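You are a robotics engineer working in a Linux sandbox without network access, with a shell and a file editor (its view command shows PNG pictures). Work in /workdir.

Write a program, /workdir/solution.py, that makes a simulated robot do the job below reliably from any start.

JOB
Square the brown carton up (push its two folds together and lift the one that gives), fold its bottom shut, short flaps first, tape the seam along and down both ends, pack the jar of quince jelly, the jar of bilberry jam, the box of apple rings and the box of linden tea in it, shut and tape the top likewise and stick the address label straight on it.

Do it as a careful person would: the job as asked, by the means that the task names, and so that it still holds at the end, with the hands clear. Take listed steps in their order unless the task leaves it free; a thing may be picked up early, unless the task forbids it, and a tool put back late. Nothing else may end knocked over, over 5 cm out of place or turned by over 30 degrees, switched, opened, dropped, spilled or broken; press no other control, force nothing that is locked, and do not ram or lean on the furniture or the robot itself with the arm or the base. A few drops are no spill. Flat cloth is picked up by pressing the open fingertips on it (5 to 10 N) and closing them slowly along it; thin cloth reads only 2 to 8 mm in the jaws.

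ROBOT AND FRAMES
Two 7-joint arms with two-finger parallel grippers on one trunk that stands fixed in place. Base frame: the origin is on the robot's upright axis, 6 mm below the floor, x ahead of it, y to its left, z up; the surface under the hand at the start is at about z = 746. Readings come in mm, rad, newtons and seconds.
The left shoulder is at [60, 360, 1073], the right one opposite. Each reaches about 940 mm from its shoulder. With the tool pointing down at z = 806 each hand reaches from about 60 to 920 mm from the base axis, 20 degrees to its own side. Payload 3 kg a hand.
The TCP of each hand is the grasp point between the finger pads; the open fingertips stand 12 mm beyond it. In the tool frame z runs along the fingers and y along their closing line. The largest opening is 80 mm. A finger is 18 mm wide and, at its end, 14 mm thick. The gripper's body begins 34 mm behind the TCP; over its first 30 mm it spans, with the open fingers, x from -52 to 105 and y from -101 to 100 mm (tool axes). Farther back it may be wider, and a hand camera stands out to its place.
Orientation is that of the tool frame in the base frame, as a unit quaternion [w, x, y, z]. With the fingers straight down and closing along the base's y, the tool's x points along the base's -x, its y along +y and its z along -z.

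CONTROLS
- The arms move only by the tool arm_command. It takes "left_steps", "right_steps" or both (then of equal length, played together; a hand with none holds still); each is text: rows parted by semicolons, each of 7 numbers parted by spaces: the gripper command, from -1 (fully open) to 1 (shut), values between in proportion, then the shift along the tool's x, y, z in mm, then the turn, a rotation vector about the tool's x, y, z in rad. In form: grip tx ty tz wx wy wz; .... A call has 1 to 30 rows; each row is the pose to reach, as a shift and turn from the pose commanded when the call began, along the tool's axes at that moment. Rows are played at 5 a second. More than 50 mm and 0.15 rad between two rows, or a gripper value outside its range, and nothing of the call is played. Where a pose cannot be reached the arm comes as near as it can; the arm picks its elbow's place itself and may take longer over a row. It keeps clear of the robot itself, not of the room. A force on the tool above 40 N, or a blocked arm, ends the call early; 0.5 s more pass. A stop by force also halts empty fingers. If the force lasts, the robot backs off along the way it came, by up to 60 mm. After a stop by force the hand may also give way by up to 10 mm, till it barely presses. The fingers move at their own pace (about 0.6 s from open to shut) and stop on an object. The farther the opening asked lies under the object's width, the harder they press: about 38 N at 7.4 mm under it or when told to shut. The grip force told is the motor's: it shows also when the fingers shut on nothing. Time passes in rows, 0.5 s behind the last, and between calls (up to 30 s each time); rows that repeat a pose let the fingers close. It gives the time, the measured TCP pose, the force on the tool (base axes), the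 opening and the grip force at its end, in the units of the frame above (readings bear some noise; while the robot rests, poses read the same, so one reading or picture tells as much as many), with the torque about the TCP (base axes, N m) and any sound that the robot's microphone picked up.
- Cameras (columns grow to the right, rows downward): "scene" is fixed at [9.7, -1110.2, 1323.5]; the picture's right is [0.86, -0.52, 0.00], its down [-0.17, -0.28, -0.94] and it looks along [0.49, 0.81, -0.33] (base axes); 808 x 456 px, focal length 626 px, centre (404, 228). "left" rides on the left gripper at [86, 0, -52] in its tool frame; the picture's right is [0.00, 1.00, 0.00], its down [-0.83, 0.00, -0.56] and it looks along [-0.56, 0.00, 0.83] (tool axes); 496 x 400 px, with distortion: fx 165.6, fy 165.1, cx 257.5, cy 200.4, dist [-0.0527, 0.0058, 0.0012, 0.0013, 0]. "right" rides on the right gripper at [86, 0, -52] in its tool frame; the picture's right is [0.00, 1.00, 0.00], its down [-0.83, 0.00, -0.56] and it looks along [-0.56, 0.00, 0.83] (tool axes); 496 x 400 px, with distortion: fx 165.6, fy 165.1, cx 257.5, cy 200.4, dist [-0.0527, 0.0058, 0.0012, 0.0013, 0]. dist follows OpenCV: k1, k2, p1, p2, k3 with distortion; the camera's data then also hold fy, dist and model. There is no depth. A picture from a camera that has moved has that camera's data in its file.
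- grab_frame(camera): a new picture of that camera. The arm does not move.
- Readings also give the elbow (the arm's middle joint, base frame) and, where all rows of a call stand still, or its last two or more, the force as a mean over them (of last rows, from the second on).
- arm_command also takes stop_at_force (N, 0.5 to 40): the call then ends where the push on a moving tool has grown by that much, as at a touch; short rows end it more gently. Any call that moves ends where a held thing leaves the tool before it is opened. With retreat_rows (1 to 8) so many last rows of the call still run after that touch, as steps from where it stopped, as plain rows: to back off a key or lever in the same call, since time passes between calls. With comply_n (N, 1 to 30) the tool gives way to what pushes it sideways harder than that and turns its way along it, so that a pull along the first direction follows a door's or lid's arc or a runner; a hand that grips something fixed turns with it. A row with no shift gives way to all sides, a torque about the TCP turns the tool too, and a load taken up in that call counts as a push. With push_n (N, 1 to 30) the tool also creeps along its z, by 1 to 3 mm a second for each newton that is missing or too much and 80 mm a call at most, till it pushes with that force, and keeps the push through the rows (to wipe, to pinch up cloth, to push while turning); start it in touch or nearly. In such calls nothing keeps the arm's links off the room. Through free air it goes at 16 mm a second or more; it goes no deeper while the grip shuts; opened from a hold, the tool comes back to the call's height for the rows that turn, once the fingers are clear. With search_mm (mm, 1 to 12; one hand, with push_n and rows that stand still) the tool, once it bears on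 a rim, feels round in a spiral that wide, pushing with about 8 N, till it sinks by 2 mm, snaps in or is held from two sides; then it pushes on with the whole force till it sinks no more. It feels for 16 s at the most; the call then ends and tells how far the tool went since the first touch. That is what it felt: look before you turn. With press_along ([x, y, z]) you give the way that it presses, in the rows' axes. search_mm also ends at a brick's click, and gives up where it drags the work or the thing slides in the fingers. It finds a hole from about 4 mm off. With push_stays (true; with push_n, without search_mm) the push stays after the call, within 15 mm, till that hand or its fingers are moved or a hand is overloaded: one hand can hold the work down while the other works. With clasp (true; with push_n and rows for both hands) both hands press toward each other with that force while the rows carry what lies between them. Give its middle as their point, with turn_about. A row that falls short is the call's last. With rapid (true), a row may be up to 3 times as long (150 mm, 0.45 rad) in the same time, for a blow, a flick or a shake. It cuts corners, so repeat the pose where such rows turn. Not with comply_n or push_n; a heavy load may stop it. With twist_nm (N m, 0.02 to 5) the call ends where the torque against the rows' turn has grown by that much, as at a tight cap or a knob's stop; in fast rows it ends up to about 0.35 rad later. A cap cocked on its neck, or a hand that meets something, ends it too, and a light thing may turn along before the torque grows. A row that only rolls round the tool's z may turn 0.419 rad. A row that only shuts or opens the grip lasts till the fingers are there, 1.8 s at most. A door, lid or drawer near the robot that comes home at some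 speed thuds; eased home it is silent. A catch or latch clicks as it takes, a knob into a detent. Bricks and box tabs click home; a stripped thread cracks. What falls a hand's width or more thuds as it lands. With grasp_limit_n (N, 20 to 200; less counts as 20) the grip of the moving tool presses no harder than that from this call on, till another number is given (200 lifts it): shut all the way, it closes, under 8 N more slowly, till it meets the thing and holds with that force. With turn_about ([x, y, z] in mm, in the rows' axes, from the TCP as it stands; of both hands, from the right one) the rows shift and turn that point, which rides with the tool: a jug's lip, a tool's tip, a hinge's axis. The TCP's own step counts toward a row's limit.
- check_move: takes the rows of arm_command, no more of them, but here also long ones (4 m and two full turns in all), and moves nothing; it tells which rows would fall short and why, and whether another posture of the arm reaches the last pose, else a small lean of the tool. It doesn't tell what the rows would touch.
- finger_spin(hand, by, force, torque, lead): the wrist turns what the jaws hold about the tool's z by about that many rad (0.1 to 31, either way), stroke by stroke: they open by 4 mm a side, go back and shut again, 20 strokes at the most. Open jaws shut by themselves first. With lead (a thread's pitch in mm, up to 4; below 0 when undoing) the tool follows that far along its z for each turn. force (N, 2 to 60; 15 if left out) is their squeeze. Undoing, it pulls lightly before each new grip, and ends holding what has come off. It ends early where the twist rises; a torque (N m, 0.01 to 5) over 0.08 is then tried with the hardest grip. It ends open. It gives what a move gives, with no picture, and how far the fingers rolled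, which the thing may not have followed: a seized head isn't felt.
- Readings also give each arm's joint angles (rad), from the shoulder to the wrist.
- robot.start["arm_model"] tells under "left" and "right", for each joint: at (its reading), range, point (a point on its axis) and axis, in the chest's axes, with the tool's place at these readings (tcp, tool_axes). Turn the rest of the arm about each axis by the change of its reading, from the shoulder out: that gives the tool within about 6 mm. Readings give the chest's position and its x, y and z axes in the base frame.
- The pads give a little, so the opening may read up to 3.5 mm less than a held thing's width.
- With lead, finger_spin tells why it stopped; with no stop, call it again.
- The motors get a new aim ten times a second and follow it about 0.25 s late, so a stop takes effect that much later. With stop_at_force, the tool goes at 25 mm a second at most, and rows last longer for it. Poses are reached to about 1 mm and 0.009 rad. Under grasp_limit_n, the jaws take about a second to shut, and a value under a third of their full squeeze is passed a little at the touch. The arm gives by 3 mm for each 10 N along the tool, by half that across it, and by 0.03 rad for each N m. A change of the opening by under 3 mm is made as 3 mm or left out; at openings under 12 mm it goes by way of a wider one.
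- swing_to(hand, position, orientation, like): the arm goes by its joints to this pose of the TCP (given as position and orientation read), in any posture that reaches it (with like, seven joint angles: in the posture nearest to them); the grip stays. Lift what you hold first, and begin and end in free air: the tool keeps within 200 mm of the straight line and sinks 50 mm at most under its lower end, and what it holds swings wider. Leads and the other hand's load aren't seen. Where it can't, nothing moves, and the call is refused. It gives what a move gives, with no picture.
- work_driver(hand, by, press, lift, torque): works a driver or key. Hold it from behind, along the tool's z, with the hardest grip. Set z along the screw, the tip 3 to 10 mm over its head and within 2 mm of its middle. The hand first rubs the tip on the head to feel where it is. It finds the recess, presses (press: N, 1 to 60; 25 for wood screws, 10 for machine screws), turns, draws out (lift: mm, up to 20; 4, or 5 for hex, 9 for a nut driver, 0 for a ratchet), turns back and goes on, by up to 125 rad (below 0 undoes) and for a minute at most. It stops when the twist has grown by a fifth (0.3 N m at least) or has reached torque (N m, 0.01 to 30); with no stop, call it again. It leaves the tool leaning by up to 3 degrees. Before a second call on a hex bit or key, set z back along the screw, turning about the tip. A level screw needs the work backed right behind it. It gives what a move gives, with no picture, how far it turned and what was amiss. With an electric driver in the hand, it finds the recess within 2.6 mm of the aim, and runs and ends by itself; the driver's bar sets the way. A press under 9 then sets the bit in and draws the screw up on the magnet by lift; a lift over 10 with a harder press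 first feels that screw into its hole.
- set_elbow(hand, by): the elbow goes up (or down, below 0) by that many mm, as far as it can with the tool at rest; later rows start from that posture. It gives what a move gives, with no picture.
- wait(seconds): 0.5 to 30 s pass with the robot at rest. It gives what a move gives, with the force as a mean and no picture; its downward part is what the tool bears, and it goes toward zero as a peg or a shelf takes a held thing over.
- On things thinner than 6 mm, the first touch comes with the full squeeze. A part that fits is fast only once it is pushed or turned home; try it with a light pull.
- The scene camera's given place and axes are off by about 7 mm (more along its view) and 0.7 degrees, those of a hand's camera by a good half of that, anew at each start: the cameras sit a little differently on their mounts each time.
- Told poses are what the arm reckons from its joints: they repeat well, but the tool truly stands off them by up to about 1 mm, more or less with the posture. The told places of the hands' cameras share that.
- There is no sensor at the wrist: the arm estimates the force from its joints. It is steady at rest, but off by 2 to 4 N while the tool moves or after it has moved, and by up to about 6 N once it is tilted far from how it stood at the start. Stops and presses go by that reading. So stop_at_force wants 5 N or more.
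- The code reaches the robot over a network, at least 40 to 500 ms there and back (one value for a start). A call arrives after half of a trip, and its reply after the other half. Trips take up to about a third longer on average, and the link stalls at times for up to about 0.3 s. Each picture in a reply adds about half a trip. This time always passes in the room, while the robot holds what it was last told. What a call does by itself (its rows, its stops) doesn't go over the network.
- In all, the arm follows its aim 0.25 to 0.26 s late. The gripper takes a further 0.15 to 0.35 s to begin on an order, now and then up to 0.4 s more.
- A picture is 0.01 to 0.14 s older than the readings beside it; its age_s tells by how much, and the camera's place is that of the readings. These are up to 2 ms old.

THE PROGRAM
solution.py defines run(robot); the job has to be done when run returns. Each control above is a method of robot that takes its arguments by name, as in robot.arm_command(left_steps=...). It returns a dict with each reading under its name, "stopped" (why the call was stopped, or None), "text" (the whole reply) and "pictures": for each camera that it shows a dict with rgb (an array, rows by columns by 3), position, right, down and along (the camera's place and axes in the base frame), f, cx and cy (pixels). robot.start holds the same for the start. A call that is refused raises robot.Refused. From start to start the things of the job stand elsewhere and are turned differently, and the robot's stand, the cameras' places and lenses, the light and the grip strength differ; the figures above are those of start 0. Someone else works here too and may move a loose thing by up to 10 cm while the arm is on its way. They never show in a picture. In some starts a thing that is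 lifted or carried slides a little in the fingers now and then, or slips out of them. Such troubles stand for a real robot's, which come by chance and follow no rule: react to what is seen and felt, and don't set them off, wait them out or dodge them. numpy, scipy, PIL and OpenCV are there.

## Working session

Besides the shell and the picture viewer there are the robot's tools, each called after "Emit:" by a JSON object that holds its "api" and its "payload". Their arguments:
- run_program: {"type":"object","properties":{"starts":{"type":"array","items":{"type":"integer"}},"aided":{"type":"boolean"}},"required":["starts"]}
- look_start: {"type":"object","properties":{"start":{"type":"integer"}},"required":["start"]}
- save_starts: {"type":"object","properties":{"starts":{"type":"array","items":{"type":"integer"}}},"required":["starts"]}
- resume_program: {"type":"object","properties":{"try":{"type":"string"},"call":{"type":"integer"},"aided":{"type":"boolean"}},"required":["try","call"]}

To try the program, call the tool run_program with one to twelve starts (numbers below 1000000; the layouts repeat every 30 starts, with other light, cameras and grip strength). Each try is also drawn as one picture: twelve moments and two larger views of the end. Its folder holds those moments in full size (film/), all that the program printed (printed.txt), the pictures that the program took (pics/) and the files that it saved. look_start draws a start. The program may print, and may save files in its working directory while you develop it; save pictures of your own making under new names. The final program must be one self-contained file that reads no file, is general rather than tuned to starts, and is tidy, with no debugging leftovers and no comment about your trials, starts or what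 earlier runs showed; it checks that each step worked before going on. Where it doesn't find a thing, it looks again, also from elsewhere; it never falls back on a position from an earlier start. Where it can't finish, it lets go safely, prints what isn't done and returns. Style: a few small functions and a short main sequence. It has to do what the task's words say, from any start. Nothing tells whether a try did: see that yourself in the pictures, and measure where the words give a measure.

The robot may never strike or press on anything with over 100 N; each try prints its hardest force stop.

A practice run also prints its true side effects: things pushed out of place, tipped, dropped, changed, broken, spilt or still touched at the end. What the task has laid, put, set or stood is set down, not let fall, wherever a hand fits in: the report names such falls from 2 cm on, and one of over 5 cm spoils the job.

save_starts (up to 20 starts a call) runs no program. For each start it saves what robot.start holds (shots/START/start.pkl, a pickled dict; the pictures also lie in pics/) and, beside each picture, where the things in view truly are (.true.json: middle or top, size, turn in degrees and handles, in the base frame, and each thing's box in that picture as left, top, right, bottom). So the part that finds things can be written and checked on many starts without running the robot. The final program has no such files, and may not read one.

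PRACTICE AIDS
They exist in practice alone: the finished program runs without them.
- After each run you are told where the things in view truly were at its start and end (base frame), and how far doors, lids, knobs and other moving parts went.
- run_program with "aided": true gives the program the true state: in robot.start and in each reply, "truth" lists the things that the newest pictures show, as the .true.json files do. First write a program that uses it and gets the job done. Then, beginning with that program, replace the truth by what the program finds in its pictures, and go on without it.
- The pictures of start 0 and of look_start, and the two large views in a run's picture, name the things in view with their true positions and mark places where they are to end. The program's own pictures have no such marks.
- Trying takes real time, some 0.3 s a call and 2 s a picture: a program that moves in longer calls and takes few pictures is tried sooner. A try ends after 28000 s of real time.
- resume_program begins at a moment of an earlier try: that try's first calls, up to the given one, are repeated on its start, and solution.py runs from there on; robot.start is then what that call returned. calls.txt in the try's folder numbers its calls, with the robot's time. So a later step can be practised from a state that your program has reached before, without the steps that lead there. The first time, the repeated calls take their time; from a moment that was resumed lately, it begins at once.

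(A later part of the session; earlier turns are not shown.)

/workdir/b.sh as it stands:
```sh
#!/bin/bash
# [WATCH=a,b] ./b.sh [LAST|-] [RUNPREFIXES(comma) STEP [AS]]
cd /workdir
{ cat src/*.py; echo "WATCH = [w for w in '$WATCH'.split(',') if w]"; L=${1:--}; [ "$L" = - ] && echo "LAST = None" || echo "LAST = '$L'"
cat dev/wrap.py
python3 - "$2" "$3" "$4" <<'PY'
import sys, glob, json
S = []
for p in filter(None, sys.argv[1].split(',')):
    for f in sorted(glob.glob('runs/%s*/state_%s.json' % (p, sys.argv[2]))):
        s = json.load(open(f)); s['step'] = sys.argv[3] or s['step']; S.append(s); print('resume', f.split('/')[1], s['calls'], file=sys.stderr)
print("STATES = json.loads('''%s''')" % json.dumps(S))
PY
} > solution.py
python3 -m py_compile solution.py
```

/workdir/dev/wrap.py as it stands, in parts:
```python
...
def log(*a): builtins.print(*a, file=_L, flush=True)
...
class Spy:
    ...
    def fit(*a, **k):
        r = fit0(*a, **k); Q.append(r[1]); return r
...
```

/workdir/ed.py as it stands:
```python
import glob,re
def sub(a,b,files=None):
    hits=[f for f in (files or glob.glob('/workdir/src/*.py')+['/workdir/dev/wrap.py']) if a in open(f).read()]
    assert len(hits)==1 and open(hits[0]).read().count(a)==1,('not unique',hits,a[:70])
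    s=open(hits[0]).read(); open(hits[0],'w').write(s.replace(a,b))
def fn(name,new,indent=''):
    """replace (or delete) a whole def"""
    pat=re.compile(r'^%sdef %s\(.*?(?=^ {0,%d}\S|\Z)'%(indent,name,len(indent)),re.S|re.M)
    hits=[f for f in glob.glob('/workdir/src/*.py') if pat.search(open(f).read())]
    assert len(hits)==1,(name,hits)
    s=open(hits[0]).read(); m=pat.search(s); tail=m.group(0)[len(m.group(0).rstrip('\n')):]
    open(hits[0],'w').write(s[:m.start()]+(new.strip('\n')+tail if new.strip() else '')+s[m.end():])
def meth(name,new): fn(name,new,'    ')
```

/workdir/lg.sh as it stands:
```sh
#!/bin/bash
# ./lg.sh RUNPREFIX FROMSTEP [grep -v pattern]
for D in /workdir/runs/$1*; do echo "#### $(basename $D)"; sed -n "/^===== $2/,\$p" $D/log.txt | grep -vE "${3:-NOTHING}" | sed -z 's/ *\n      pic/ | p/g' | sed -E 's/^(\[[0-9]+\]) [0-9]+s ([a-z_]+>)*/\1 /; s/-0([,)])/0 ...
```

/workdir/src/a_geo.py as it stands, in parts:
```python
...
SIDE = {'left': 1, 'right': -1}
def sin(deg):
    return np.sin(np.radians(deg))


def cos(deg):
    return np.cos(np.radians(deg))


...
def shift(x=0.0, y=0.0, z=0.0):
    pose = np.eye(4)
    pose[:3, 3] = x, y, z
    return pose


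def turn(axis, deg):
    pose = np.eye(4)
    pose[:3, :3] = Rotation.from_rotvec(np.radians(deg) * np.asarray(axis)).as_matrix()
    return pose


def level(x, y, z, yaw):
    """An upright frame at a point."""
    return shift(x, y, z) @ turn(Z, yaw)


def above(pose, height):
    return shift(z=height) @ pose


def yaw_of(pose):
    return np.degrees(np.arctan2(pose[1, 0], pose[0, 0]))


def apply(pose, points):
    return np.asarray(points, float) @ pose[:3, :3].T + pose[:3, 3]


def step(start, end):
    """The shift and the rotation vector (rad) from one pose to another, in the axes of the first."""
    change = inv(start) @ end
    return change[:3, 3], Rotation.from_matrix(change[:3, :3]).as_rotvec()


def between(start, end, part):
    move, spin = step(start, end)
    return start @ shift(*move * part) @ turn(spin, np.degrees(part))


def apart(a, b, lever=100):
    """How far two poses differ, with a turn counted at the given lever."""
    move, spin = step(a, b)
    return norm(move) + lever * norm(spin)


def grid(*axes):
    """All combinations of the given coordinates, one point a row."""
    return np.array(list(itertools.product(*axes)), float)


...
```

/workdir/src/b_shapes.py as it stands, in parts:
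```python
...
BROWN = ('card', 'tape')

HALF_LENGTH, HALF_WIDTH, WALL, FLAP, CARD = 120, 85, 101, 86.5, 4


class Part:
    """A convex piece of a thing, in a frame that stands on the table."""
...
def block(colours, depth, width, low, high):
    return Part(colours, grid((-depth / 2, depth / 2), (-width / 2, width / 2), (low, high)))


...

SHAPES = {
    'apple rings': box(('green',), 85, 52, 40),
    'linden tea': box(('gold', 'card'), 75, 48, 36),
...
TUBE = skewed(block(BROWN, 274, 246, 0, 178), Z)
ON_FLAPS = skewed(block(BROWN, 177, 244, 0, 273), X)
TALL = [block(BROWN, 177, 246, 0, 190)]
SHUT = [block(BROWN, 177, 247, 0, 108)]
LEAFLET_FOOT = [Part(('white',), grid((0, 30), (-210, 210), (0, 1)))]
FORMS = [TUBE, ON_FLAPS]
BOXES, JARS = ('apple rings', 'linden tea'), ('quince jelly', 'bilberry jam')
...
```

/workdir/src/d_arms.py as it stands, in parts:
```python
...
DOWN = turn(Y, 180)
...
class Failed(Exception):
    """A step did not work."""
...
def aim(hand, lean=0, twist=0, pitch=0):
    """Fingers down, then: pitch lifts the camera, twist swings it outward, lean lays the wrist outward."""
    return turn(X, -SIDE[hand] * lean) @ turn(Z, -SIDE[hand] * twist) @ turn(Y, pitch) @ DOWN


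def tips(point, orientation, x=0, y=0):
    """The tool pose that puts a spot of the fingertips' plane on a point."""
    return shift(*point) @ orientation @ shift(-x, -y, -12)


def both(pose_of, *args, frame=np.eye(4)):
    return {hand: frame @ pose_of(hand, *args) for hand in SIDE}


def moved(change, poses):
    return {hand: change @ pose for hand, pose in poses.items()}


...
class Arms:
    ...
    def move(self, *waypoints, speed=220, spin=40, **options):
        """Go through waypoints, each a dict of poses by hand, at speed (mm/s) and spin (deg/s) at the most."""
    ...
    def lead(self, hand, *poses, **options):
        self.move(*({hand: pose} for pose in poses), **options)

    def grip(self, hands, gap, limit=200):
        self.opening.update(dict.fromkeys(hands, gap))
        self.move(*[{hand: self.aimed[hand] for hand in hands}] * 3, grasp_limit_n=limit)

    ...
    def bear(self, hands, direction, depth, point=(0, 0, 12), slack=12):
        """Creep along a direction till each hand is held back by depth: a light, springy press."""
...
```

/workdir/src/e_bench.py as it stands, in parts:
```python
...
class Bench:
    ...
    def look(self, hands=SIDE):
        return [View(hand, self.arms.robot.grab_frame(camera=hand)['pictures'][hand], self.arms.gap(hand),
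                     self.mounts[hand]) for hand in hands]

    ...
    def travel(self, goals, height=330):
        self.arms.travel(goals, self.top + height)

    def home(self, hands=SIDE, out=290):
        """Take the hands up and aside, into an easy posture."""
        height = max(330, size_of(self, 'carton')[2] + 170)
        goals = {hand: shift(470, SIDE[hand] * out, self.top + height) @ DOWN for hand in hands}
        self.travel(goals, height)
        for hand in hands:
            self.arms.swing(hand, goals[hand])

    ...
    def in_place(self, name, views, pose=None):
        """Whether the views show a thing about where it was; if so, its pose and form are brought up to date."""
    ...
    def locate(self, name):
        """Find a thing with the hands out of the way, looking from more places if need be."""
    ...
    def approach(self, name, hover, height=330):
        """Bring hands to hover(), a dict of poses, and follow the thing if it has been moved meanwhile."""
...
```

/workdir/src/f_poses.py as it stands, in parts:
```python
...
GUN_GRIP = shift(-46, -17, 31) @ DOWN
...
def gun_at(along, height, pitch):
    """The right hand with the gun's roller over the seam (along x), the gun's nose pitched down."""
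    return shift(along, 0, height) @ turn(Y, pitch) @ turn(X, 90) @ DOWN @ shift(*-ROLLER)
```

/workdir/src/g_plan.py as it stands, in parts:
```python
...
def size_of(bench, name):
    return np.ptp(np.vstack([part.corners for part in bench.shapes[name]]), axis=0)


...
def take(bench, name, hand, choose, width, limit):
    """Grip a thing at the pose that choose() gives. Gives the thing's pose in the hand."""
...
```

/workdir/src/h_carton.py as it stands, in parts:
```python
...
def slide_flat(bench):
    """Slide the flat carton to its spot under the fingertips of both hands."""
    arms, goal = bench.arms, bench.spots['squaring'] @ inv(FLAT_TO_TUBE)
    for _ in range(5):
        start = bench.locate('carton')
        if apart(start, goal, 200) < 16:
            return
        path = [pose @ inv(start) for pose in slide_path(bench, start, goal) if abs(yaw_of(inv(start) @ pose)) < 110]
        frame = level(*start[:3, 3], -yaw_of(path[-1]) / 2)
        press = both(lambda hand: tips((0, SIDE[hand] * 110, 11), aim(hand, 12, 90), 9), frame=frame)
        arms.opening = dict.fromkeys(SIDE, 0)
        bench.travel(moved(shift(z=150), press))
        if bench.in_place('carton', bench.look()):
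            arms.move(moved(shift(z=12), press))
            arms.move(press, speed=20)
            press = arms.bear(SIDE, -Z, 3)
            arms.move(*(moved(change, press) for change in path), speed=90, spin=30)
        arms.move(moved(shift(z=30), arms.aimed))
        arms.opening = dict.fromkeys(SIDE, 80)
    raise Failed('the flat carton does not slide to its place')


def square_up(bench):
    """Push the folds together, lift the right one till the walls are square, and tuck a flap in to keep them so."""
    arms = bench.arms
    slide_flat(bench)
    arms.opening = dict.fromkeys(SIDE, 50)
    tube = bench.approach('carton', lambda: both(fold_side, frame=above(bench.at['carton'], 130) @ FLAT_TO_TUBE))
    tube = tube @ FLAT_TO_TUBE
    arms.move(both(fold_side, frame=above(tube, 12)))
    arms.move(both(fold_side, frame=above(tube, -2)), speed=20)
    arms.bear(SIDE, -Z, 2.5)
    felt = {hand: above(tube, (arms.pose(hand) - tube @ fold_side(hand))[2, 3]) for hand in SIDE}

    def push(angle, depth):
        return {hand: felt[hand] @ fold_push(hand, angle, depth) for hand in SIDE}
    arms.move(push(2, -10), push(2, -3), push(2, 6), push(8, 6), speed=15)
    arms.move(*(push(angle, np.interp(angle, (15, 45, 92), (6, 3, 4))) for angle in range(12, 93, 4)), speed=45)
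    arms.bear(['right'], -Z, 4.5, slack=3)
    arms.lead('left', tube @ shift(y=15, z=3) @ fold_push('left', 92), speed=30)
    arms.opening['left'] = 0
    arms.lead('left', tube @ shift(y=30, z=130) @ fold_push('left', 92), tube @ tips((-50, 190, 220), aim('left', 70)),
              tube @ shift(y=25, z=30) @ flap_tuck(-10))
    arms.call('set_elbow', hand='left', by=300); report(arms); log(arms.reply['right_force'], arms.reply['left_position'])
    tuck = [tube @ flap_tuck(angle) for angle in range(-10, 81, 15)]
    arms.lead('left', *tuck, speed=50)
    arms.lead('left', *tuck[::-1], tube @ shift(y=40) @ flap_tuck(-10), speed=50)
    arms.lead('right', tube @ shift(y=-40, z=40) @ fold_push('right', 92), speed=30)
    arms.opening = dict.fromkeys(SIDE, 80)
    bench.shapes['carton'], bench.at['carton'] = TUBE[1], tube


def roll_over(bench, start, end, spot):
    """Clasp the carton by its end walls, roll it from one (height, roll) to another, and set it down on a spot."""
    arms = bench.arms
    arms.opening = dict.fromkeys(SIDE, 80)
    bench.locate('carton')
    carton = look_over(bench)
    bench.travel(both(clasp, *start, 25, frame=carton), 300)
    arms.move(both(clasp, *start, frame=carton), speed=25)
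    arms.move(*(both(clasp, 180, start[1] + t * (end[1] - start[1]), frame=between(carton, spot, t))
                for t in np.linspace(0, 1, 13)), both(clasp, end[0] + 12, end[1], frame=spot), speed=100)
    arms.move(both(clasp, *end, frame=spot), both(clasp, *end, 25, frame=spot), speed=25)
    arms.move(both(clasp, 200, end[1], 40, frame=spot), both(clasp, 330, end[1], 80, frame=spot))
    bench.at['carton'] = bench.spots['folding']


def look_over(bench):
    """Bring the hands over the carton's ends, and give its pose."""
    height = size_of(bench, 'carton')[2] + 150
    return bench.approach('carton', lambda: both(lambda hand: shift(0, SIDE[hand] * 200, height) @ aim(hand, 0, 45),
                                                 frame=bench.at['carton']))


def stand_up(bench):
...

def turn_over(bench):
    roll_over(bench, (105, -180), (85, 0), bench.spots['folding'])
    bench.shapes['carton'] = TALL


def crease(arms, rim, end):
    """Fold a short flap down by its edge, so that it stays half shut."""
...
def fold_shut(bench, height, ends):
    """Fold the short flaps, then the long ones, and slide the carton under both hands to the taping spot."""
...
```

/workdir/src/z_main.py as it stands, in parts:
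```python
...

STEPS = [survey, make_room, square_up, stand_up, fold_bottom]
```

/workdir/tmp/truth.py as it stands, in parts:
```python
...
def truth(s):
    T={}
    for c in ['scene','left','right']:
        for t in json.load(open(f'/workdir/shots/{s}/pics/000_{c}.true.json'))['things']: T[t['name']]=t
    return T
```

```bash
cd /workdir && for n in 14 15 17 19; do echo "# e$n"; sed -n '2,$p' dev/e$n.py | grep -v "^    grip =\|^    roller =\|def gun\|def see\|up = lambda"; done
```

```text
# e14
    b = Bot(robot); zt = 733
    C = frame(b) @ pose([0, 0, 0], rot(Z, 90)); C[2, 3] = 920.5
    F = {'right': np.eye(4), 'left': pose([0, 0, 0], rot(Z, 180))}
    RV = rot(X, 15) @ tool(-Z, -Y)
    def press(h, t, dz=0, r=68): return C @ F[h] @ at(RV, A(-85 + r * sd(t) - 4 * cd(t), -85, r * cd(t) + 4 * sd(t) - dz), A(9, -12, 12))
    b.move(**path([{h: press(h, t) for h in S} for t in (15, 30, 45, 55)]), v=50, hold=2, lg=0, rg=0); b.state('left')
    b.move(**path([{h: press(h, t) for h in S} for t in (70, 80, 90)]), v=25, hold=2); b.state('left')
    b.move(**{h: press(h, 90, 6) for h in S}, v=15, hold=2); b.state()
    C0 = C; C1 = pose([510, 0, C[2, 3]], rot(Z, 90)); l = []
    for t in np.linspace(0, 1, 10)[1:]:
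        C = between(C0, C1, t); l.append({h: press(h, 90, 6) for h in S})
    b.move(**path(l), w=30, hold=2); frame(b)
    b.move(**path([{h: press(h, t) for h in S} for t in (90, 70, 50, 30)] + [{h: press(h, 30, -70) for h in S}]), v=80); C = frame(b)
    b.move(right=[pose([560, -200, 1080], tool(-Z, -Y)), pose([560, -400, 1000], DOWN)], lg=80, left=C @ at(DOWN, A(-70, 0, 100))); b.look('right'); b.look('left')
    for z in (30, 12, 4, -2):
        b.move(left=C @ at(DOWN, A(-70, 0, z)), v=25, hold=2); b.state('left')
    G = pose(b.truth['blue tape gun']['centre'], rot(Z, b.truth['blue tape gun']['yaw'])); print(b.truth['blue tape gun'])
    T = G @ pose([-45, -16.5, 2], DOWN)
    b.move(right=[up(T, 60)], rg=50); b.move(right=T, v=80, hold=2)
    b.move(rg=0, hold=2); b.move(right=up(T, 320), v=150, hold=1); frame(b)
# e15
    b = Bot(robot); zt = 733
        b.state(); print([t for n, t in b.truth_now.items() if 'tape' in n])
    b.move(right=[gun(160, 100, 100) @ pose([0, 0, -150], np.eye(3)), gun(160, 60, 100), gun(150, -50, 100)], hold=2); see()
    b.move(right=gun(125, -50, 100), stop_at_force=6, v=15)
    x = (b.meas('right') @ [*roller, 1])[0] - 509.6; print('x', x)
    b.move(right=gun(x - 2, -50, 100), v=15, hold=4); see()
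    b.move(right=gun(x - 2, -25, 100), v=20, hold=2); see()
    b.move(right=gun(x - 2, 0, 100), v=20, hold=2); see()
    b.move(right=[gun(x - 11 + 9 * cd(t), 9 * sd(t), 100 - t / 9) for t in (22, 45, 68, 90)], v=20, hold=2); see()
    b.move(right=gun(70, 9, 90), v=25, hold=2); see(); b.look('left')
# e17
    b = Bot(robot); zt = 733
    O = A(509.6, 0.6, 924.5)
        b.state(c); print([(t['centre'], t['foot_top_z']) for n, t in b.truth_now.items() if 'tape' in n], (b.meas('right') @ [*roller, 1])[:3] - O)
    b.move(right=[gun(-120, 6, 40), gun(-128, 5, 30), gun(-134, -2, 20), gun(-135, -11, 12)], v=20, w=20, hold=2); see('scene')
    for z in (-12, -30, -55):
        b.move(right=gun(-130, z, 12), v=20, hold=2); see('scene')
    for al in (25, 35, 45, 55, 65):
        b.move(right=gun(-132 - max(0, al - 45) * .4, -55, al), v=20, w=15, hold=2); see('scene')
    b.move(right=gun(-160, -55, 65), v=20, hold=2)
    b.move(right=gun(-190, 40, 65), v=50, hold=2); see('scene')
    b.move(right=b.by('right', A(0, -200, 60)), left=b.by('left', A(0, 0, 80)), v=80, hold=2); see('scene')
    b.move(left=campose(O + A(-210, 0, 90), O + A(-110, 0, -10), X)); see()
    b.move(left=campose(O + A(0, 0, 160), O + A(0, 0, -10), X)); see()
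# e19
    b = Bot(robot); zt = 733
    b.swing('left', pose([480, 200, 1050], DOWN), [0.3, 0, 0, 2.2, 0, 0.95, 0.3])
    C = frame(b); C[2, 3] = 920.5; C = C @ pose([0, 0, 0], rot(Z, 90))
    F = {'right': np.eye(4), 'left': pose([0, 0, 0], rot(Z, 180))}
    RV = rot(X, 15) @ tool(-Z, -Y)
    def press(h, t, dz=0, r=68): return C @ F[h] @ at(RV, A(-85 + r * sd(t) - 4 * cd(t), -85, r * cd(t) + 4 * sd(t) - dz), A(9, -12, 12))
    b.move(left=press('left', 90, -60), lg=0, rg=0); b.move(right=press('right', 90, -60))
    b.move(**{h: press(h, 90, -10) for h in S}); b.move(**{h: press(h, 90, 4) for h in S}, v=20, hold=2)
    C0 = C; C1 = pose([510, 0, C[2, 3]], rot(Z, 0)); l = []
    for t in np.linspace(0, 1, 10)[1:]:
        C = between(C0, C1, t); l.append({h: press(h, 90, 4) for h in S})
    b.move(**path(l), w=30, hold=2); b.move(**{h: press(h, 90, -60) for h in S}); C = frame(b)
    c = C[:3, 3]
    def hands(z, roll, half): return {h: at(rot(Y, roll) @ tool(-s * Y, Z), A(c[0], c[1] + s * half, zt + z)) for h, s in S.items()}
    b.move(**path([hands(300, -180, 190), hands(116, -180, 170), hands(116, -180, 135)]), lg=80, rg=80); b.state()
    b.move(**hands(116, -180, 120), v=20, hold=2); b.state()
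    b.move(**path([hands(165, r, 120) for r in (-180, -135, -90)]), v=100, hold=1); b.state()
    b.move(**path([hands(165, r, 120) for r in (-45, 0)] + [hands(90, 0, 120)]), v=100, hold=1); box_frame(b)
    b.move(**hands(74, 0, 120), v=25, hold=2); b.state()
    b.move(**path([hands(74, 0, 170), hands(300, 0, 190)]), v=100, hold=2); box_frame(b)
    b.move(**{h: pose([510, s * 250, zt + 330], DOWN) for h, s in S.items()}); box_frame(b); b.look('left'); b.look('right')
```

```bash
cd /workdir && for r in 025 027; do echo "# $r"; grep -A1 -E "^\[[0-9]+\] t=" runs/${r}_start5/log.txt | grep "^      r" | sed -E 's/ q \[.*//; s/ +/ /g; s/, /,/g' | head -14; cut -c1-260 runs/${r}_start5/printed.txt | head -9; done
```

```text
# 025
 r [614.5,-1.4,1121.6] err [-0.1 -0. 1.6] 0.3 F [1.5,0.5,2.3] T [0.26,0.23,0.07] gap 21.8 40.9
 r [594.7,-1.5,1120.4] err [ 0.1 -0.1 0.4] 0.3 F [-0.1,-0.1,-1.6] T [0.17,0.07,-0.07] gap 21.8 40.6
 r [564.2,-1.3,1120.0] err [-0.4 0.1 0. ] 0.3 F [-0.8,-1.1,-3.4] T [0.44,0.16,-0.1] gap 21.8 41.4
 r [564.4,-1.1,1131.9] err [-0.2 0.3 -0.1] 0.3 F [0.3,-0.2,-3.8] T [0.35,0.11,-0.13] gap 21.8 40.5
 r [564.5,-1.1,1120.1] err [-0.1 0.3 0.1] 0.2 F [0.2,-0.5,-0.8] T [0.13,0.1,0.13] gap 21.8 41.0
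 r [418.1,-0.8,1120.9] err [-0.3 0.6 0.2] 0.2 F [-0.8,-0.8,-1.0] T [0.17,0.29,-0.11] gap 21.8 41.3
# 027
 r [207.6,-0.8,1011.7] err [-0.9 0.6 -0.5] 1.0 F [0.8,0.2,-1.7] T [0.22,0.49,0.29] gap 21.8 40.8
 r [197.0,-1.6,986.5] err [-1.5 -0.2 -0.2] 0.9 F [-0.8,0.2,-4.0] T [0.31,0.4,0.01] gap 21.8 40.2
 r [201.3,-1.2,985.5] err [-2.2 0.2 -0.2] 1.0 F [-2.6,0.2,-3.6] T [0.15,0.53,-0.12] gap 21.8 40.8
 r [201.3,-0.5,967.6] err [-2.2 0.9 -0.1] 1.2 F [-1.8,-2.1,-2.1] T [0.1,0.43,0.11] gap 21.8 41.1
 r [201.3,-0.8,943.2] err [-2.2 0.6 0.5] 1.2 F [-0.8,1.1,-0.3] T [-0.01,0.45,0.17] gap 21.8 41.1
 r [220.8,-1.3,980.8] err [-1.7 0.1 0.3] 0.9 F [-0.5,-1.2,-2.3] T [0.09,0.27,-0.2] gap 21.8 40.5
 r [242.8,-0.9,1005.5] err [-1.3 0.5 -0.2] 0.7 F [-0.9,-2.3,-2.8] T [0.25,0.3,-0.18] gap 21.8 41.4
 r [268.3,-1.5,1026.0] err [-1.5 -0.1 -0.8] 0.7 F [-0.4,0.5,-2.4] T [0.31,0.17,-0.01] gap 21.8 40.8
 r [294.0,-0.8,1041.9] err [-0.7 0.6 -1.3] 0.9 F [-0.6,-1.2,-2.5] T [0.18,0.29,-0.15] gap 21.8 40.9
 r [319.6,-1.3,1054.0] err [-2.5 0.1 -0.2] 1.4 F [-7.9,0.5,1.9] T [0.15,0.65,-0.21] gap 21.8 40.4
 r [301.5,-1.6,1052.9] err [-0.6 -0.2 -1.3] 0.8 F [-0.6,0.6,-1.7] T [0.35,0.25,-0.03] gap 21.8 40.5
 r [272.6,-1.6,1148.0] err [ 0.5 -0.2 -1.2] 0.8 F [-1.3,0.6,-1.3] T [0.14,0.16,-0.19] gap 21.8 40.8
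```

```bash
cd /workdir && python3 - <<'EOF'
from ed import *
sub("""TALL = [block(BROWN, 177, 246, 0, 190)]
SHUT = [block(BROWN, 177, 247, 0, 108)]
""","""BOTTOM_UP, TOP_UP = roofed(BOTTOM_RIM), roofed(TOP_RIM)
OPEN = [block(BROWN, 177, 246, 0, 191)]
""")
sub("FORMS = [TUBE, ON_FLAPS]","FORMS = [TUBE, ON_FLAPS, BOTTOM_UP, TOP_UP]")
sub("120, 85, 101, 86.5, 4\n","120, 85, 101, 86.5, 4\nBOTTOM_RIM, TOP_RIM = FLAP + WALL, CARD + WALL  # heights of the upper hinges, with the bottom up or the top up\n")
sub("SHAPES = {\n", '''def roofed(rim):
    """Forms of the standing carton with its long flaps ever more shut."""
    walls = grid((-88.5, 88.5), (-123, 123), (0, rim))
    ridges = [grid(np.multiply((-1, 1), HALF_WIDTH - FLAP * sin(a) + CARD * cos(a)), (-119, 119),
                   (rim + FLAP * cos(a) + CARD * sin(a),)) for a in (35, 50, 65)]
    return [[Part(BROWN, np.vstack([walls, top]))] for top in (*ridges, grid((-85, 85), (-120, 120), (rim + CARD,)))]


SHAPES = {
''')
sub("bench.shapes['carton'] = TALL\n\n\ndef crease", "bench.shapes['carton'] = OPEN\n\n\ndef crease")
sub("def turn_over(bench):\n", "def turn_over(bench):\n    slide_shut(bench, BOTTOM_RIM, bench.spots['folding'])\n")
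s=open('src/h_carton.py').read()
a=s.index("    arms.opening = dict.fromkeys(SIDE, 0)\n    bench.travel(both(long_press")
s=s[:a]+'''    arms.opening = dict.fromkeys(SIDE, 80)


def slide_shut(bench, height, goal):
    """Press the long flaps down with both hands and slide the carton to a goal, unless it is there."""
    arms = bench.arms

    def over(part):
        carton = bench.at['carton']
        return both(long_press, 15, 30, frame=level(*carton[:2, 3], bench.top + height, part * yaw_of(carton)))
    for _ in range(4):
        if apart(bench.locate('carton'), goal, 200) < 25:
            return
        arms.opening = dict.fromkeys(SIDE, 0)
        bench.travel(over(.25), height + 160)
        arms.move(over(.5), over(.75), over(1))
        if bench.in_place('carton', bench.look()):
            start, end = above(bench.at['carton'], height), above(goal, height)
            arms.move(*(both(long_press, angle, frame=start) for angle in (15, 30, 45, 55)), speed=50)
            arms.move(*(both(long_press, angle, frame=start) for angle in (70, 80, 92)), speed=25)
            press = arms.bear(SIDE, -Z, 3.5)
            arms.move(*(moved(between(start, end, t) @ inv(start), press) for t in np.linspace(.1, 1, 10)),
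                      speed=100, spin=30)
            bench.at['carton'] = goal
            arms.move(*(both(long_press, angle, frame=end) for angle in (90, 70, 50, 30)), speed=80)
        arms.move(over(1), over(.75), over(.5), over(.25))
        arms.opening = dict.fromkeys(SIDE, 80)
    raise Failed('the carton does not slide to its place')


def fold_bottom(bench):
    fold_shut(bench, BOTTOM_RIM, [-1])
    bench.shapes['carton'] = BOTTOM_UP[0]


def fold_top(bench):
    fold_shut(bench, TOP_RIM, [-1, 1])
    bench.shapes['carton'] = TOP_UP[0]


'''
open('src/h_carton.py','w').write(s)
open('src/i_tape.py','w').write('''# ------------------------------------------------------------------ taping

# The roller's way: along the seam, over the top face, and the gun's pitch.
GUN_READY = 50, 110, 65
TO_FAR_END = [(165, 80, 100), (150, -50, 100)]
UP_FAR_END = [(131, -50, 100), (131, -3, 100), (130, 3, 97), (127, 6, 95), (120, 6, 90), (70, 5, 90)]
ALONG_SEAM = [(40, 5, 90), (0, 5, 80), (-50, 5, 60), (-110, 5, 45)]
DOWN_NEAR_END = [(-120, 6, 40), (-128, 5, 30), (-134, -2, 20), (-135, -11, 12), (-130, -12, 12), (-130, -55, 12)]
CUT = [(-132, -55, 25), (-132, -55, 45), (-136, -55, 55), (-140, -55, 65)]
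AWAY = [(-160, -55, 65), (-170, 40, 65), GUN_READY]


def gun_hold(bench):
    """Look at how the gun lies in the fingers. Gives what that changes in the hand's poses."""
    hand = bench.arms.pose('right')
    pose, quality = fit(SHAPES['tape gun'], bench.look(['right']), hand @ inv(GUN_GRIP), True)
    log('gun', quality, step(pose @ GUN_GRIP, hand)[0], np.degrees(step(pose @ GUN_GRIP, hand)[1]))
    return np.eye(4)


def take_gun(bench):
    take(bench, 'tape gun', 'right', lambda: bench.at['tape gun'] @ GUN_GRIP, 22, 200)
    bench.gun_rest = bench.arms.aimed['right']
    bench.arms.lead('right', above(bench.gun_rest, 320), speed=150)


def put_gun_back(bench):
    arms, rest = bench.arms, bench.gun_rest
    arms.lead('right', above(rest, 320), above(rest, 40))
    arms.lead('right', rest @ gun_hold(bench), speed=30)
    arms.grip(['right'], 50)
    bench.gun_rest = None
    arms.lead('right', above(rest, 120))
    arms.opening['right'] = 80


def tape(bench, height):
    """The left hand holds the flaps down while the right one runs the gun up the far end, along and down the near."""
    arms = bench.arms
    slide_shut(bench, height, bench.spots['taping'] @ turn(Z, 90))
    top = above(look_over(bench), height + CARD) @ turn(Z, -90)
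    bench.home()
    take_gun(bench)
    hold = gun_hold(bench)

    def run_gun(way, **pace):
        arms.lead('right', *(top @ gun_at(*place) @ hold for place in way), **pace)
    bench.travel({'left': top @ tips((-70, 0, 80), DOWN)})
    bench.in_place('carton', bench.look(['left']))
    arms.lead('left', top @ tips((-70, 0, 30), DOWN), speed=80)
    arms.lead('left', top @ tips((-70, 0, -5), DOWN), speed=25)
    run_gun([GUN_READY, *TO_FAR_END])
    gun_hold(bench)
    arms.heard = ''
    run_gun(UP_FAR_END, speed=20)
    beside = top @ tips((0, 62, -9), aim('left', 40, 90), 9)
    arms.lead('left', above(arms.aimed['left'], 40), shift(0, 150, 60) @ arms.aimed['left'], above(beside, 30))
    arms.lead('left', beside, speed=25)
    run_gun(ALONG_SEAM, speed=30)
    gun_hold(bench)
    run_gun(DOWN_NEAR_END, speed=25, spin=20)
    run_gun(CUT, speed=30, spin=15)
    run_gun(AWAY[:1], speed=25)
    log('heard', arms.heard)
    arms.lead('left', shift(0, 120, 80) @ beside, speed=100)
    run_gun(AWAY[1:])
    put_gun_back(bench)
    bench.locate('carton')


def tape_bottom(bench):
    tape(bench, BOTTOM_RIM)


def tape_top(bench):
    tape(bench, TOP_RIM)


''')
fn('look_over','''
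def look_over(bench):
    """Bring the hands over the carton from both sides, and give its pose."""
    height = size_of(bench, 'carton')[2] + 150
    return bench.approach('carton', lambda: both(lambda hand: shift(0, SIDE[hand] * 200, height) @ aim(hand, 0, 45),
                                                 frame=shift(*bench.at['carton'][:3, 3])))
''')
sub("stand_up, fold_bottom]","stand_up, fold_bottom, tape_bottom, turn_over]")
EOF
WATCH=slide_shut,run_gun,tape ./b.sh - 045_start1 fold_bottom
```

```text
resume 045_start1 133
```

Emit:
{"api": "resume_program", "payload": {"try": "045_start1", "call": 133, "aided": true}}

```text
start 1: the program ran to its end; ended at 443 s after 91 calls; force stops 0; side effects: parcel back bottom is still touched; parcel front bottom is still touched; parcel gun is still touched; picture: runs/046_start1/film.png
truly, at the start (base frame, mm): jar of quince jelly middle [420.0, 257.0, 771.0], turned 8.0 degrees; brown carton inside top [475.0, -2.0, 829.0], turned -94.0 degrees; jar of bilberry jam middle [479.0, -364.0, 771.0], turned -35.0 degrees; box of apple rings middle [337.0, -310.0, 760.0], turned -105.0 degrees; box of linden tea middle [548.0, 176.0, 758.0], turned -24.0 degrees; address label middle [606.0, 296.0, 816.0], turned -85.0 degrees; brown carton right wall middle [504.0, -210.0, 745.0], turned to 2.0 degrees (shut 90.0, open 0.0); brown carton back wall middle [507.0, -175.0, 752.0], turned to 178.0 degrees (shut 90.0, open 0.0); brown carton right bottom flap middle [414.0, -204.0, 745.0], turned to -0.0 degrees (shut 90.0, open 0.0); brown carton back bottom flap middle [413.0, -168.0, 752.0], turned to 0.0 degrees (shut 90.0, open 0.0); brown carton right top flap middle [594.0, -217.0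, 745.0], turned to -0.0 degrees (shut 90.0, open 0.0); brown carton back top flap middle [600.0, -182.0, 752.0], turned to 0.0 degrees (shut 90.0, open 0.0); label feeder middle [632.0, 298.0, 778.0], turned -85.0 degrees; brown carton front bottom flap middle [426.0, 1.0, 742.0], turned to 0.0 degrees (shut 90.0, open 0.0); leaflet middle [794.0, -281.0, 873.0], turned -99.0 degrees; brown carton left bottom flap middle [432.0, 36.0, 749.0], turned to 0.0 degrees (shut 90.0, open 0.0)
truly, at the end (base frame, mm): brown carton middle [501.0, -22.0, 877.0], turned -2.0 degrees; jar of quince jelly middle [498.0, 460.0, 772.0], turned 8.0 degrees; brown carton inside top [503.0, 64.0, 922.0], turned -2.0 degrees; jar of bilberry jam middle [720.0, -621.0, 772.0], turned -35.0 degrees; box of apple rings middle [343.0, -641.0, 760.0], turned -105.0 degrees; box of linden tea middle [758.0, 160.0, 758.0], turned -83.0 degrees; address label middle [606.0, 296.0, 816.0], turned -85.0 degrees; brown carton left bottom flap middle [428.0, 65.0, 924.0], turned to 89.7 degrees (shut 90.0, open 0.0); brown carton front bottom flap middle [502.0, 21.0, 929.0], turned to 88.5 degrees (shut 90.0, open 0.0); blue tape gun middle [548.0, 51.0, 1187.0], turned -5.0 degrees; brown carton back bottom flap middle [511.0, 108.0, 929.0], turned to 88.6 degrees (shut 90.0, open 0.0); brown carton left wall middle [385.0, 68.0, 877.0], turned to 87.7 degrees (shut 90.0, open 0.0); brown carton back wall middle [512.0, 151.0, 877.0], turned to 92.3 degrees (shut 90.0, open 0.0); brown carton right bottom flap middle [585.0, 63.0, 924.0], turned to 89.7 degrees (shut 90.0, open 0.0); brown carton left top flap middle [385.0, 68.0, 787.0], turned to -0.0 degrees (shut 90.0, open 0.0); brown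 carton front top flap middle [501.0, -22.0, 783.0], turned to 0.4 degrees (shut 90.0, open 0.0)
truly, parts that move: brown carton right wall turns from 90 (shut) to 0 (open) degrees: 2 at the start, 2 to 89.8 on the way, 87.9 at the end; brown carton back wall turns from 90 (shut) to 0 (open) degrees: 178 at the start, 90.2 to 178 on the way, 92.3 at the end; brown carton right bottom flap turns from 90 (shut) to 0 (open) degrees: -0 at the start, -0.4 to 91.5 on the way, 89.7 at the end; brown carton back bottom flap turns from 90 (shut) to 0 (open) degrees: 0 at the start, -1.5 to 90.3 on the way, 88.6 at the end; brown carton right top flap turns from 90 (shut) to 0 (open) degrees: -0 at the start, -0 to -0 on the way, 0 at the end; brown carton back top flap turns from 90 (shut) to 0 (open) degrees: 0 at the start, -0.4 to 1.3 on the way, 0.4 at the end; brown carton front bottom flap turns from 90 (shut) to 0 (open) degrees: 0 at the start, -2.6 to 90.3 on the way, 88.5 at the end; brown carton left bottom flap turns from 90 (shut) to 0 (open) degrees: 0 at the start, 0 to 90 on the way, 89.7 at the end
FAILED tape_bottom
```

```bash
cd /workdir && ./lg.sh 046 tape_bottom
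```

```text
#### 046_start1
===== tape_bottom call 166 t 351.9
 [171] in_place carton True (.73,.71,.66,.66) (469.8,-31.2,-2.0) true lb=89 rb=88 fb=35 bb=33 w=88 c(470.0,-30.5,877.0) yaw-2
[172] travel:994 L(554,48,1039) g0 R(385,-110,1039) g0 | p 173 lb=89 rb=88 fb=35 bb=33 w=88 c(470.0,-30.5,877.0) yaw-2
[174] slide_shut:995 L(555,45,1038) g0 R(384,-108,1039) g0 | p 175 lb=89 rb=88 fb=35 bb=33 w=88 c(470.0,-30.5,877.0) yaw-2
 [177] in_place carton True (.54,.52,.49,.50) (469.9,-31.8,-2.2) true lb=89 rb=88 fb=35 bb=33 w=88 c(470.0,-30.5,877.0) yaw-2
[178] slide_shut:998 L(516,46,986) e(0,0,1) F(-1,0,5) g0 R(423,-110,985) g0 | p 179 lb=89 rb=89 fb=53 bb=52 w=88 c(469.0,-31.0,877.0) yaw0
[180] slide_shut:999 L(502,46,945) e(0,0,2) F(-2,-1,5) g0 R(439,-110,946) e(1,0,2) F(2,1,5) g0 | p 181 lb=90 rb=90 fb=88 bb=89 w=88 c(470.0,-31.0,877.0) yaw0
[182] bear:1000 L(502,46,944) e(0,0,2) F(-4,0,7) g0 R(439,-110,945) e(1,0,2) F(3,2,5) g0 | p 183 lb=90 rb=90 fb=89 bb=90 w=88 c(469.5,-31.0,877.0) yaw0
[184] bear:1000 L(501,46,944) e(0,0,3) F(-4,0,8) g0 R(439,-110,944) e(1,0,3) F(3,2,5) g0 | p 185 lb=90 rb=90 fb=90 bb=90 w=88 c(469.5,-31.0,877.0) yaw0
[186] bear:1000 L(501,46,944) e(0,0,4) F(-4,0,11) g0 R(439,-110,944) e(1,0,3) F(3,2,5) g0 | p 187 lb=90 rb=90 fb=90 bb=90 w=88 c(469.5,-31.0,877.0) yaw0
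[188] slide_shut:1001 L(430,97,944) e(1,1,3) F(-2,3,11) g0 R(590,43,943) e(0,-1,3) F(-1,-2,6) g0 | p 189 lb=90 rb=90 fb=90 bb=90 w=88 c(507.0,64.5,877.0) yaw88
[190] slide_shut:1004 L(428,133,1003) g0 R(591,7,1003) g0 | p 191 lb=89 rb=89 fb=53 bb=53 w=88 c(506.5,63.5,877.0) yaw88
[192] slide_shut:1005 L(556,176,1038) g0 R(464,-36,1039) g0 | p 193 lb=89 rb=89 fb=53 bb=53 w=88 c(506.5,63.5,877.0) yaw88
 [198] in_place carton True (.54,.66,.61,.66) (503.4,64.2,88.1) true lb=89 rb=89 fb=53 bb=53 w=88 c(506.5,63.5,877.0) yaw88
[199] travel:927 L(503,265,1082) g80 R(503,-136,1082) g80 
 [201] in_place carton True (.44,.52,.53,.52) (510.0,62.1,87.3) true lb=89 rb=89 fb=53 bb=53 w=88 c(506.5,63.5,877.0) yaw88
[205] travel:790 R(439,-555,846) g80 
 [207] in_place tape gun True (.49) (482.6,-539.8,-3.4) true (487,-540,769,-4,0)
[208] take:795 R(436,-554,772) g42 | p 209 lb=89 rb=89 fb=53 bb=53 w=88 c(506.5,63.5,877.0) yaw88
[210] grip:796 R(436,-554,772) g22 
[211] take_gun:1043 R(436,-554,1091) e(0,0,0) F(0,2,-5) g22 | p 212 lb=89 rb=89 fb=53 bb=53 w=88 c(506.5,63.5,877.0) yaw88
gun 0.6578947368421053 [-0.2 0.1 -6. ] [-0. 0. -0.1]
[214] travel:1067 L(440,65,1024) g80 | p 215 lb=89 rb=89 fb=53 bb=53 w=88 c(506.5,63.5,877.0) yaw88
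 [216] in_place carton True (.70,.74,.67,.66) (508.5,60.1,85.7) true lb=89 rb=89 fb=53 bb=53 w=88 c(506.5,63.5,877.0) yaw88
[217] tape:1069 L(441,65,974) g80 | p 218 lb=89 rb=89 fb=56 bb=56 w=88 c(506.5,64.0,877.0) yaw88
[219] tape:1070 L(440,65,943) e(0,0,4) F(-4,-1,11) g79 | p 220 lb=90 rb=90 fb=88 bb=88 w=88 c(506.5,64.5,877.0) yaw88
[221] run_gun:1066 R(510,50,1225) e(0,0,0) F(5,-1,-1) g22 ## right hand out of reach, approached as far as the arm can: row 15 (row 15: the arm would meet the other arm; short by 9.0 mm and 0.035 rad)
 q [[0.34, -0.003, 0.319, 2.442, 0.002, 0.7, 0.611], [0.438, -0.106, 0.07, 2.194, 1.845, 1.094, 0.546]]
FAILED tape_bottom a pose was out of reach
END lb=90 rb=90 fb=88 bb=89 w=88 c(506.5,64.5,877.0) yaw88
```

```bash
cd /workdir && python3 - <<'EOF'
from ed import *
sub("GUN_READY = 50, 110, 65\n","")
sub("(-170, 40, 65), GUN_READY]","(-170, 40, 65), (50, 80, 65)]")
sub("    run_gun([GUN_READY, *TO_FAR_END])\n","    arms.lead('right', top @ shift(y=-170) @ gun_at(130, 100, 85))\n    run_gun(TO_FAR_END)\n")
sub("    bench.gun_rest = bench.arms.aimed['right']\n","    bench.gun_rest = bench.arms.aimed['right']\n    gun_hold(bench)\n")
sub("np.degrees(step(pose @ GUN_GRIP, hand)[1]))","np.degrees(step(pose @ GUN_GRIP, hand)[1]), apply(inv(hand), bench.arms.robot.truth['blue tape gun']['centre']))")
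sub("shift(0, 120, 80) @ beside, speed=100","shift(0, 40, 40) @ beside, shift(0, 200, 120) @ beside, speed=120")
EOF
WATCH=run_gun,tape ./b.sh - 046_start1 tape_bottom
```

```text
resume 046_start1 166
```

Emit:
{"api": "resume_program", "payload": {"try": "046_start1", "call": 166, "aided": true}}

```text
start 1: the program ran to its end; ended at 432 s after 53 calls; force stops 0; side effects: none; picture: runs/047_start1/film.png
truly, at the start (base frame, mm): jar of quince jelly middle [420.0, 257.0, 771.0], turned 8.0 degrees; brown carton inside top [475.0, -2.0, 829.0], turned -94.0 degrees; jar of bilberry jam middle [479.0, -364.0, 771.0], turned -35.0 degrees; box of apple rings middle [337.0, -310.0, 760.0], turned -105.0 degrees; box of linden tea middle [548.0, 176.0, 758.0], turned -24.0 degrees; address label middle [606.0, 296.0, 816.0], turned -85.0 degrees; brown carton right wall middle [504.0, -210.0, 745.0], turned to 2.0 degrees (shut 90.0, open 0.0); brown carton back wall middle [507.0, -175.0, 752.0], turned to 178.0 degrees (shut 90.0, open 0.0); brown carton right bottom flap middle [414.0, -204.0, 745.0], turned to -0.0 degrees (shut 90.0, open 0.0); brown carton back bottom flap middle [413.0, -168.0, 752.0], turned to 0.0 degrees (shut 90.0, open 0.0); brown carton right top flap middle [594.0, -217.0, 745.0], turned to -0.0 degrees (shut 90.0, open 0.0); brown carton back top flap middle [600.0, -182.0, 752.0], turned to 0.0 degrees (shut 90.0, open 0.0); label feeder middle [632.0, 298.0, 778.0], turned -85.0 degrees; brown carton front bottom flap middle [426.0, 1.0, 742.0], turned to 0.0 degrees (shut 90.0, open 0.0); leaflet middle [794.0, -281.0, 873.0], turned -99.0 degrees; brown carton left bottom flap middle [432.0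, 36.0, 749.0], turned to 0.0 degrees (shut 90.0, open 0.0)
truly, at the end (base frame, mm): brown carton middle [492.0, -32.0, 877.0], turned -7.0 degrees; jar of quince jelly middle [498.0, 460.0, 772.0], turned 8.0 degrees; jar of bilberry jam middle [720.0, -621.0, 772.0], turned -35.0 degrees; box of apple rings middle [343.0, -641.0, 760.0], turned -105.0 degrees; box of linden tea middle [758.0, 160.0, 758.0], turned -83.0 degrees; address label middle [606.0, 296.0, 816.0], turned -85.0 degrees; brown carton back bottom flap middle [516.0, 106.0, 954.0], turned to 52.4 degrees (shut 90.0, open 0.0); brown carton right bottom flap middle [585.0, 45.0, 925.0], turned to 88.9 degrees (shut 90.0, open 0.0); brown carton front bottom flap middle [497.0, 2.0, 954.0], turned to 52.4 degrees (shut 90.0, open 0.0); brown carton back wall middle [521.0, 140.0, 877.0], turned to 92.2 degrees (shut 90.0, open 0.0); brown carton right wall middle [627.0, 38.0, 877.0], turned to 87.8 degrees (shut 90.0, open 0.0); brown carton left bottom flap middle [428.0, 63.0, 925.0], turned to 88.9 degrees (shut 90.0, open 0.0); brown carton left wall middle [386.0, 70.0, 877.0], turned to 87.8 degrees (shut 90.0, open 0.0); brown carton back top flap middle [521.0, 140.0, 783.0], turned to -0.4 degrees (shut 90.0, open 0.0); brown carton right top flap middle [627.0, 38.0, 787.0], turned to 0.0 degrees (shut 90.0, open 0.0); brown carton front top flap middle [492.0, -31.0, 783.0], turned to 1.1 degrees (shut 90.0, open 0.0)
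truly, parts that move: brown carton right wall turns from 90 (shut) to 0 (open) degrees: 2 at the start, 2 to 87.8 on the way, 87.8 at the end; brown carton back wall turns from 90 (shut) to 0 (open) degrees: 178 at the start, 92.2 to 178 on the way, 92.2 at the end; brown carton right bottom flap turns from 90 (shut) to 0 (open) degrees: -0 at the start, -0.4 to 91.5 on the way, 88.9 at the end; brown carton back bottom flap turns from 90 (shut) to 0 (open) degrees: 0 at the start, -1.5 to 90.2 on the way, 52.4 at the end; brown carton right top flap turns from 90 (shut) to 0 (open) degrees: -0 at the start, -0 to -0 on the way, 0 at the end; brown carton back top flap turns from 90 (shut) to 0 (open) degrees: 0 at the start, -0.5 to 1 on the way, -0.4 at the end; brown carton front bottom flap turns from 90 (shut) to 0 (open) degrees: 0 at the start, -2.6 to 90.2 on the way, 52.4 at the end; brown carton left bottom flap turns from 90 (shut) to 0 (open) degrees: 0 at the start, 0 to 89.9 on the way, 88.9 at the end
FAILED tape_bottom
```

```bash
cd /workdir && ./lg.sh 047 tape_bottom 'bear' | sed -n '/tape gun/,$p' | sed -E 's/lb=(89|90) rb=(89|90) //'
```

```text
(no output)
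```

```bash
cd /workdir && ./lg.sh 047 tape_bottom 'bear|slide_shut:(998|999|995|1004)|travel' | sed -E 's/lb=(89|90) rb=(88|89|90) //'
```

```text
#### 047_start1
===== tape_bottom call 166 t 351.9
 [171] in_place carton True (.70,.69,.64,.65) (470.2,-30.7,-2.0) true fb=35 bb=33 w=88 c(470.0,-30.5,877.0) yaw-2 | p 174 lb=89 rb=88 fb=35 bb=33 w=88 c(470.0,-30.5,877.0) yaw-2
 [176] in_place carton True (.53,.46,.49,.49) (469.8,-32.0,-2.1) true fb=35 bb=33 w=88 c(470.0,-30.5,877.0) yaw-2 | p 178 lb=89 rb=89 fb=53 bb=52 w=88 c(469.0,-31.0,877.0) yaw-1 | p 180 lb=90 rb=90 fb=87 bb=89 w=88 c(470.0,-31.0,877.0) ya
[185] slide_shut:1001 L(430,97,943) e(1,1,3) F(1,2,8) g0 R(590,43,943) e(0,-1,2) F(0,-2,5) g0 | p 186 fb=90 bb=90 w=88 c(504.5,58.0,877.0) yaw84 | p 188 lb=89 rb=89 fb=52 bb=52 w=88 c(506.5,54.0,877.0) yaw83
[189] slide_shut:1005 L(556,175,1038) g0 R(464,-35,1039) g0 | p 190 fb=52 bb=52 w=88 c(506.5,54.0,877.0) yaw83
 [195] in_place carton False (.60,.64,.64,.62) (510.0,70.0,92.0) true fb=52 bb=52 w=88 c(506.5,54.0,877.0) yaw83
 [195] in_place carton False (.12,.17,.17,.16) (510.0,70.0,92.0) true fb=52 bb=52 w=88 c(506.5,54.0,877.0) yaw83
 [216] in_place carton False (.48,.56,.57,.56) (510.0,70.0,92.0) true fb=52 bb=52 w=88 c(506.5,54.0,877.0) yaw83
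 [216] in_place carton False (.10,.13,.57,.15) (510.0,70.0,92.0) true fb=52 bb=52 w=88 c(506.5,54.0,877.0) yaw83
FAILED tape_bottom the carton is not to be seen
END fb=52 bb=52 w=88 c(506.5,54.0,877.0) yaw83
```

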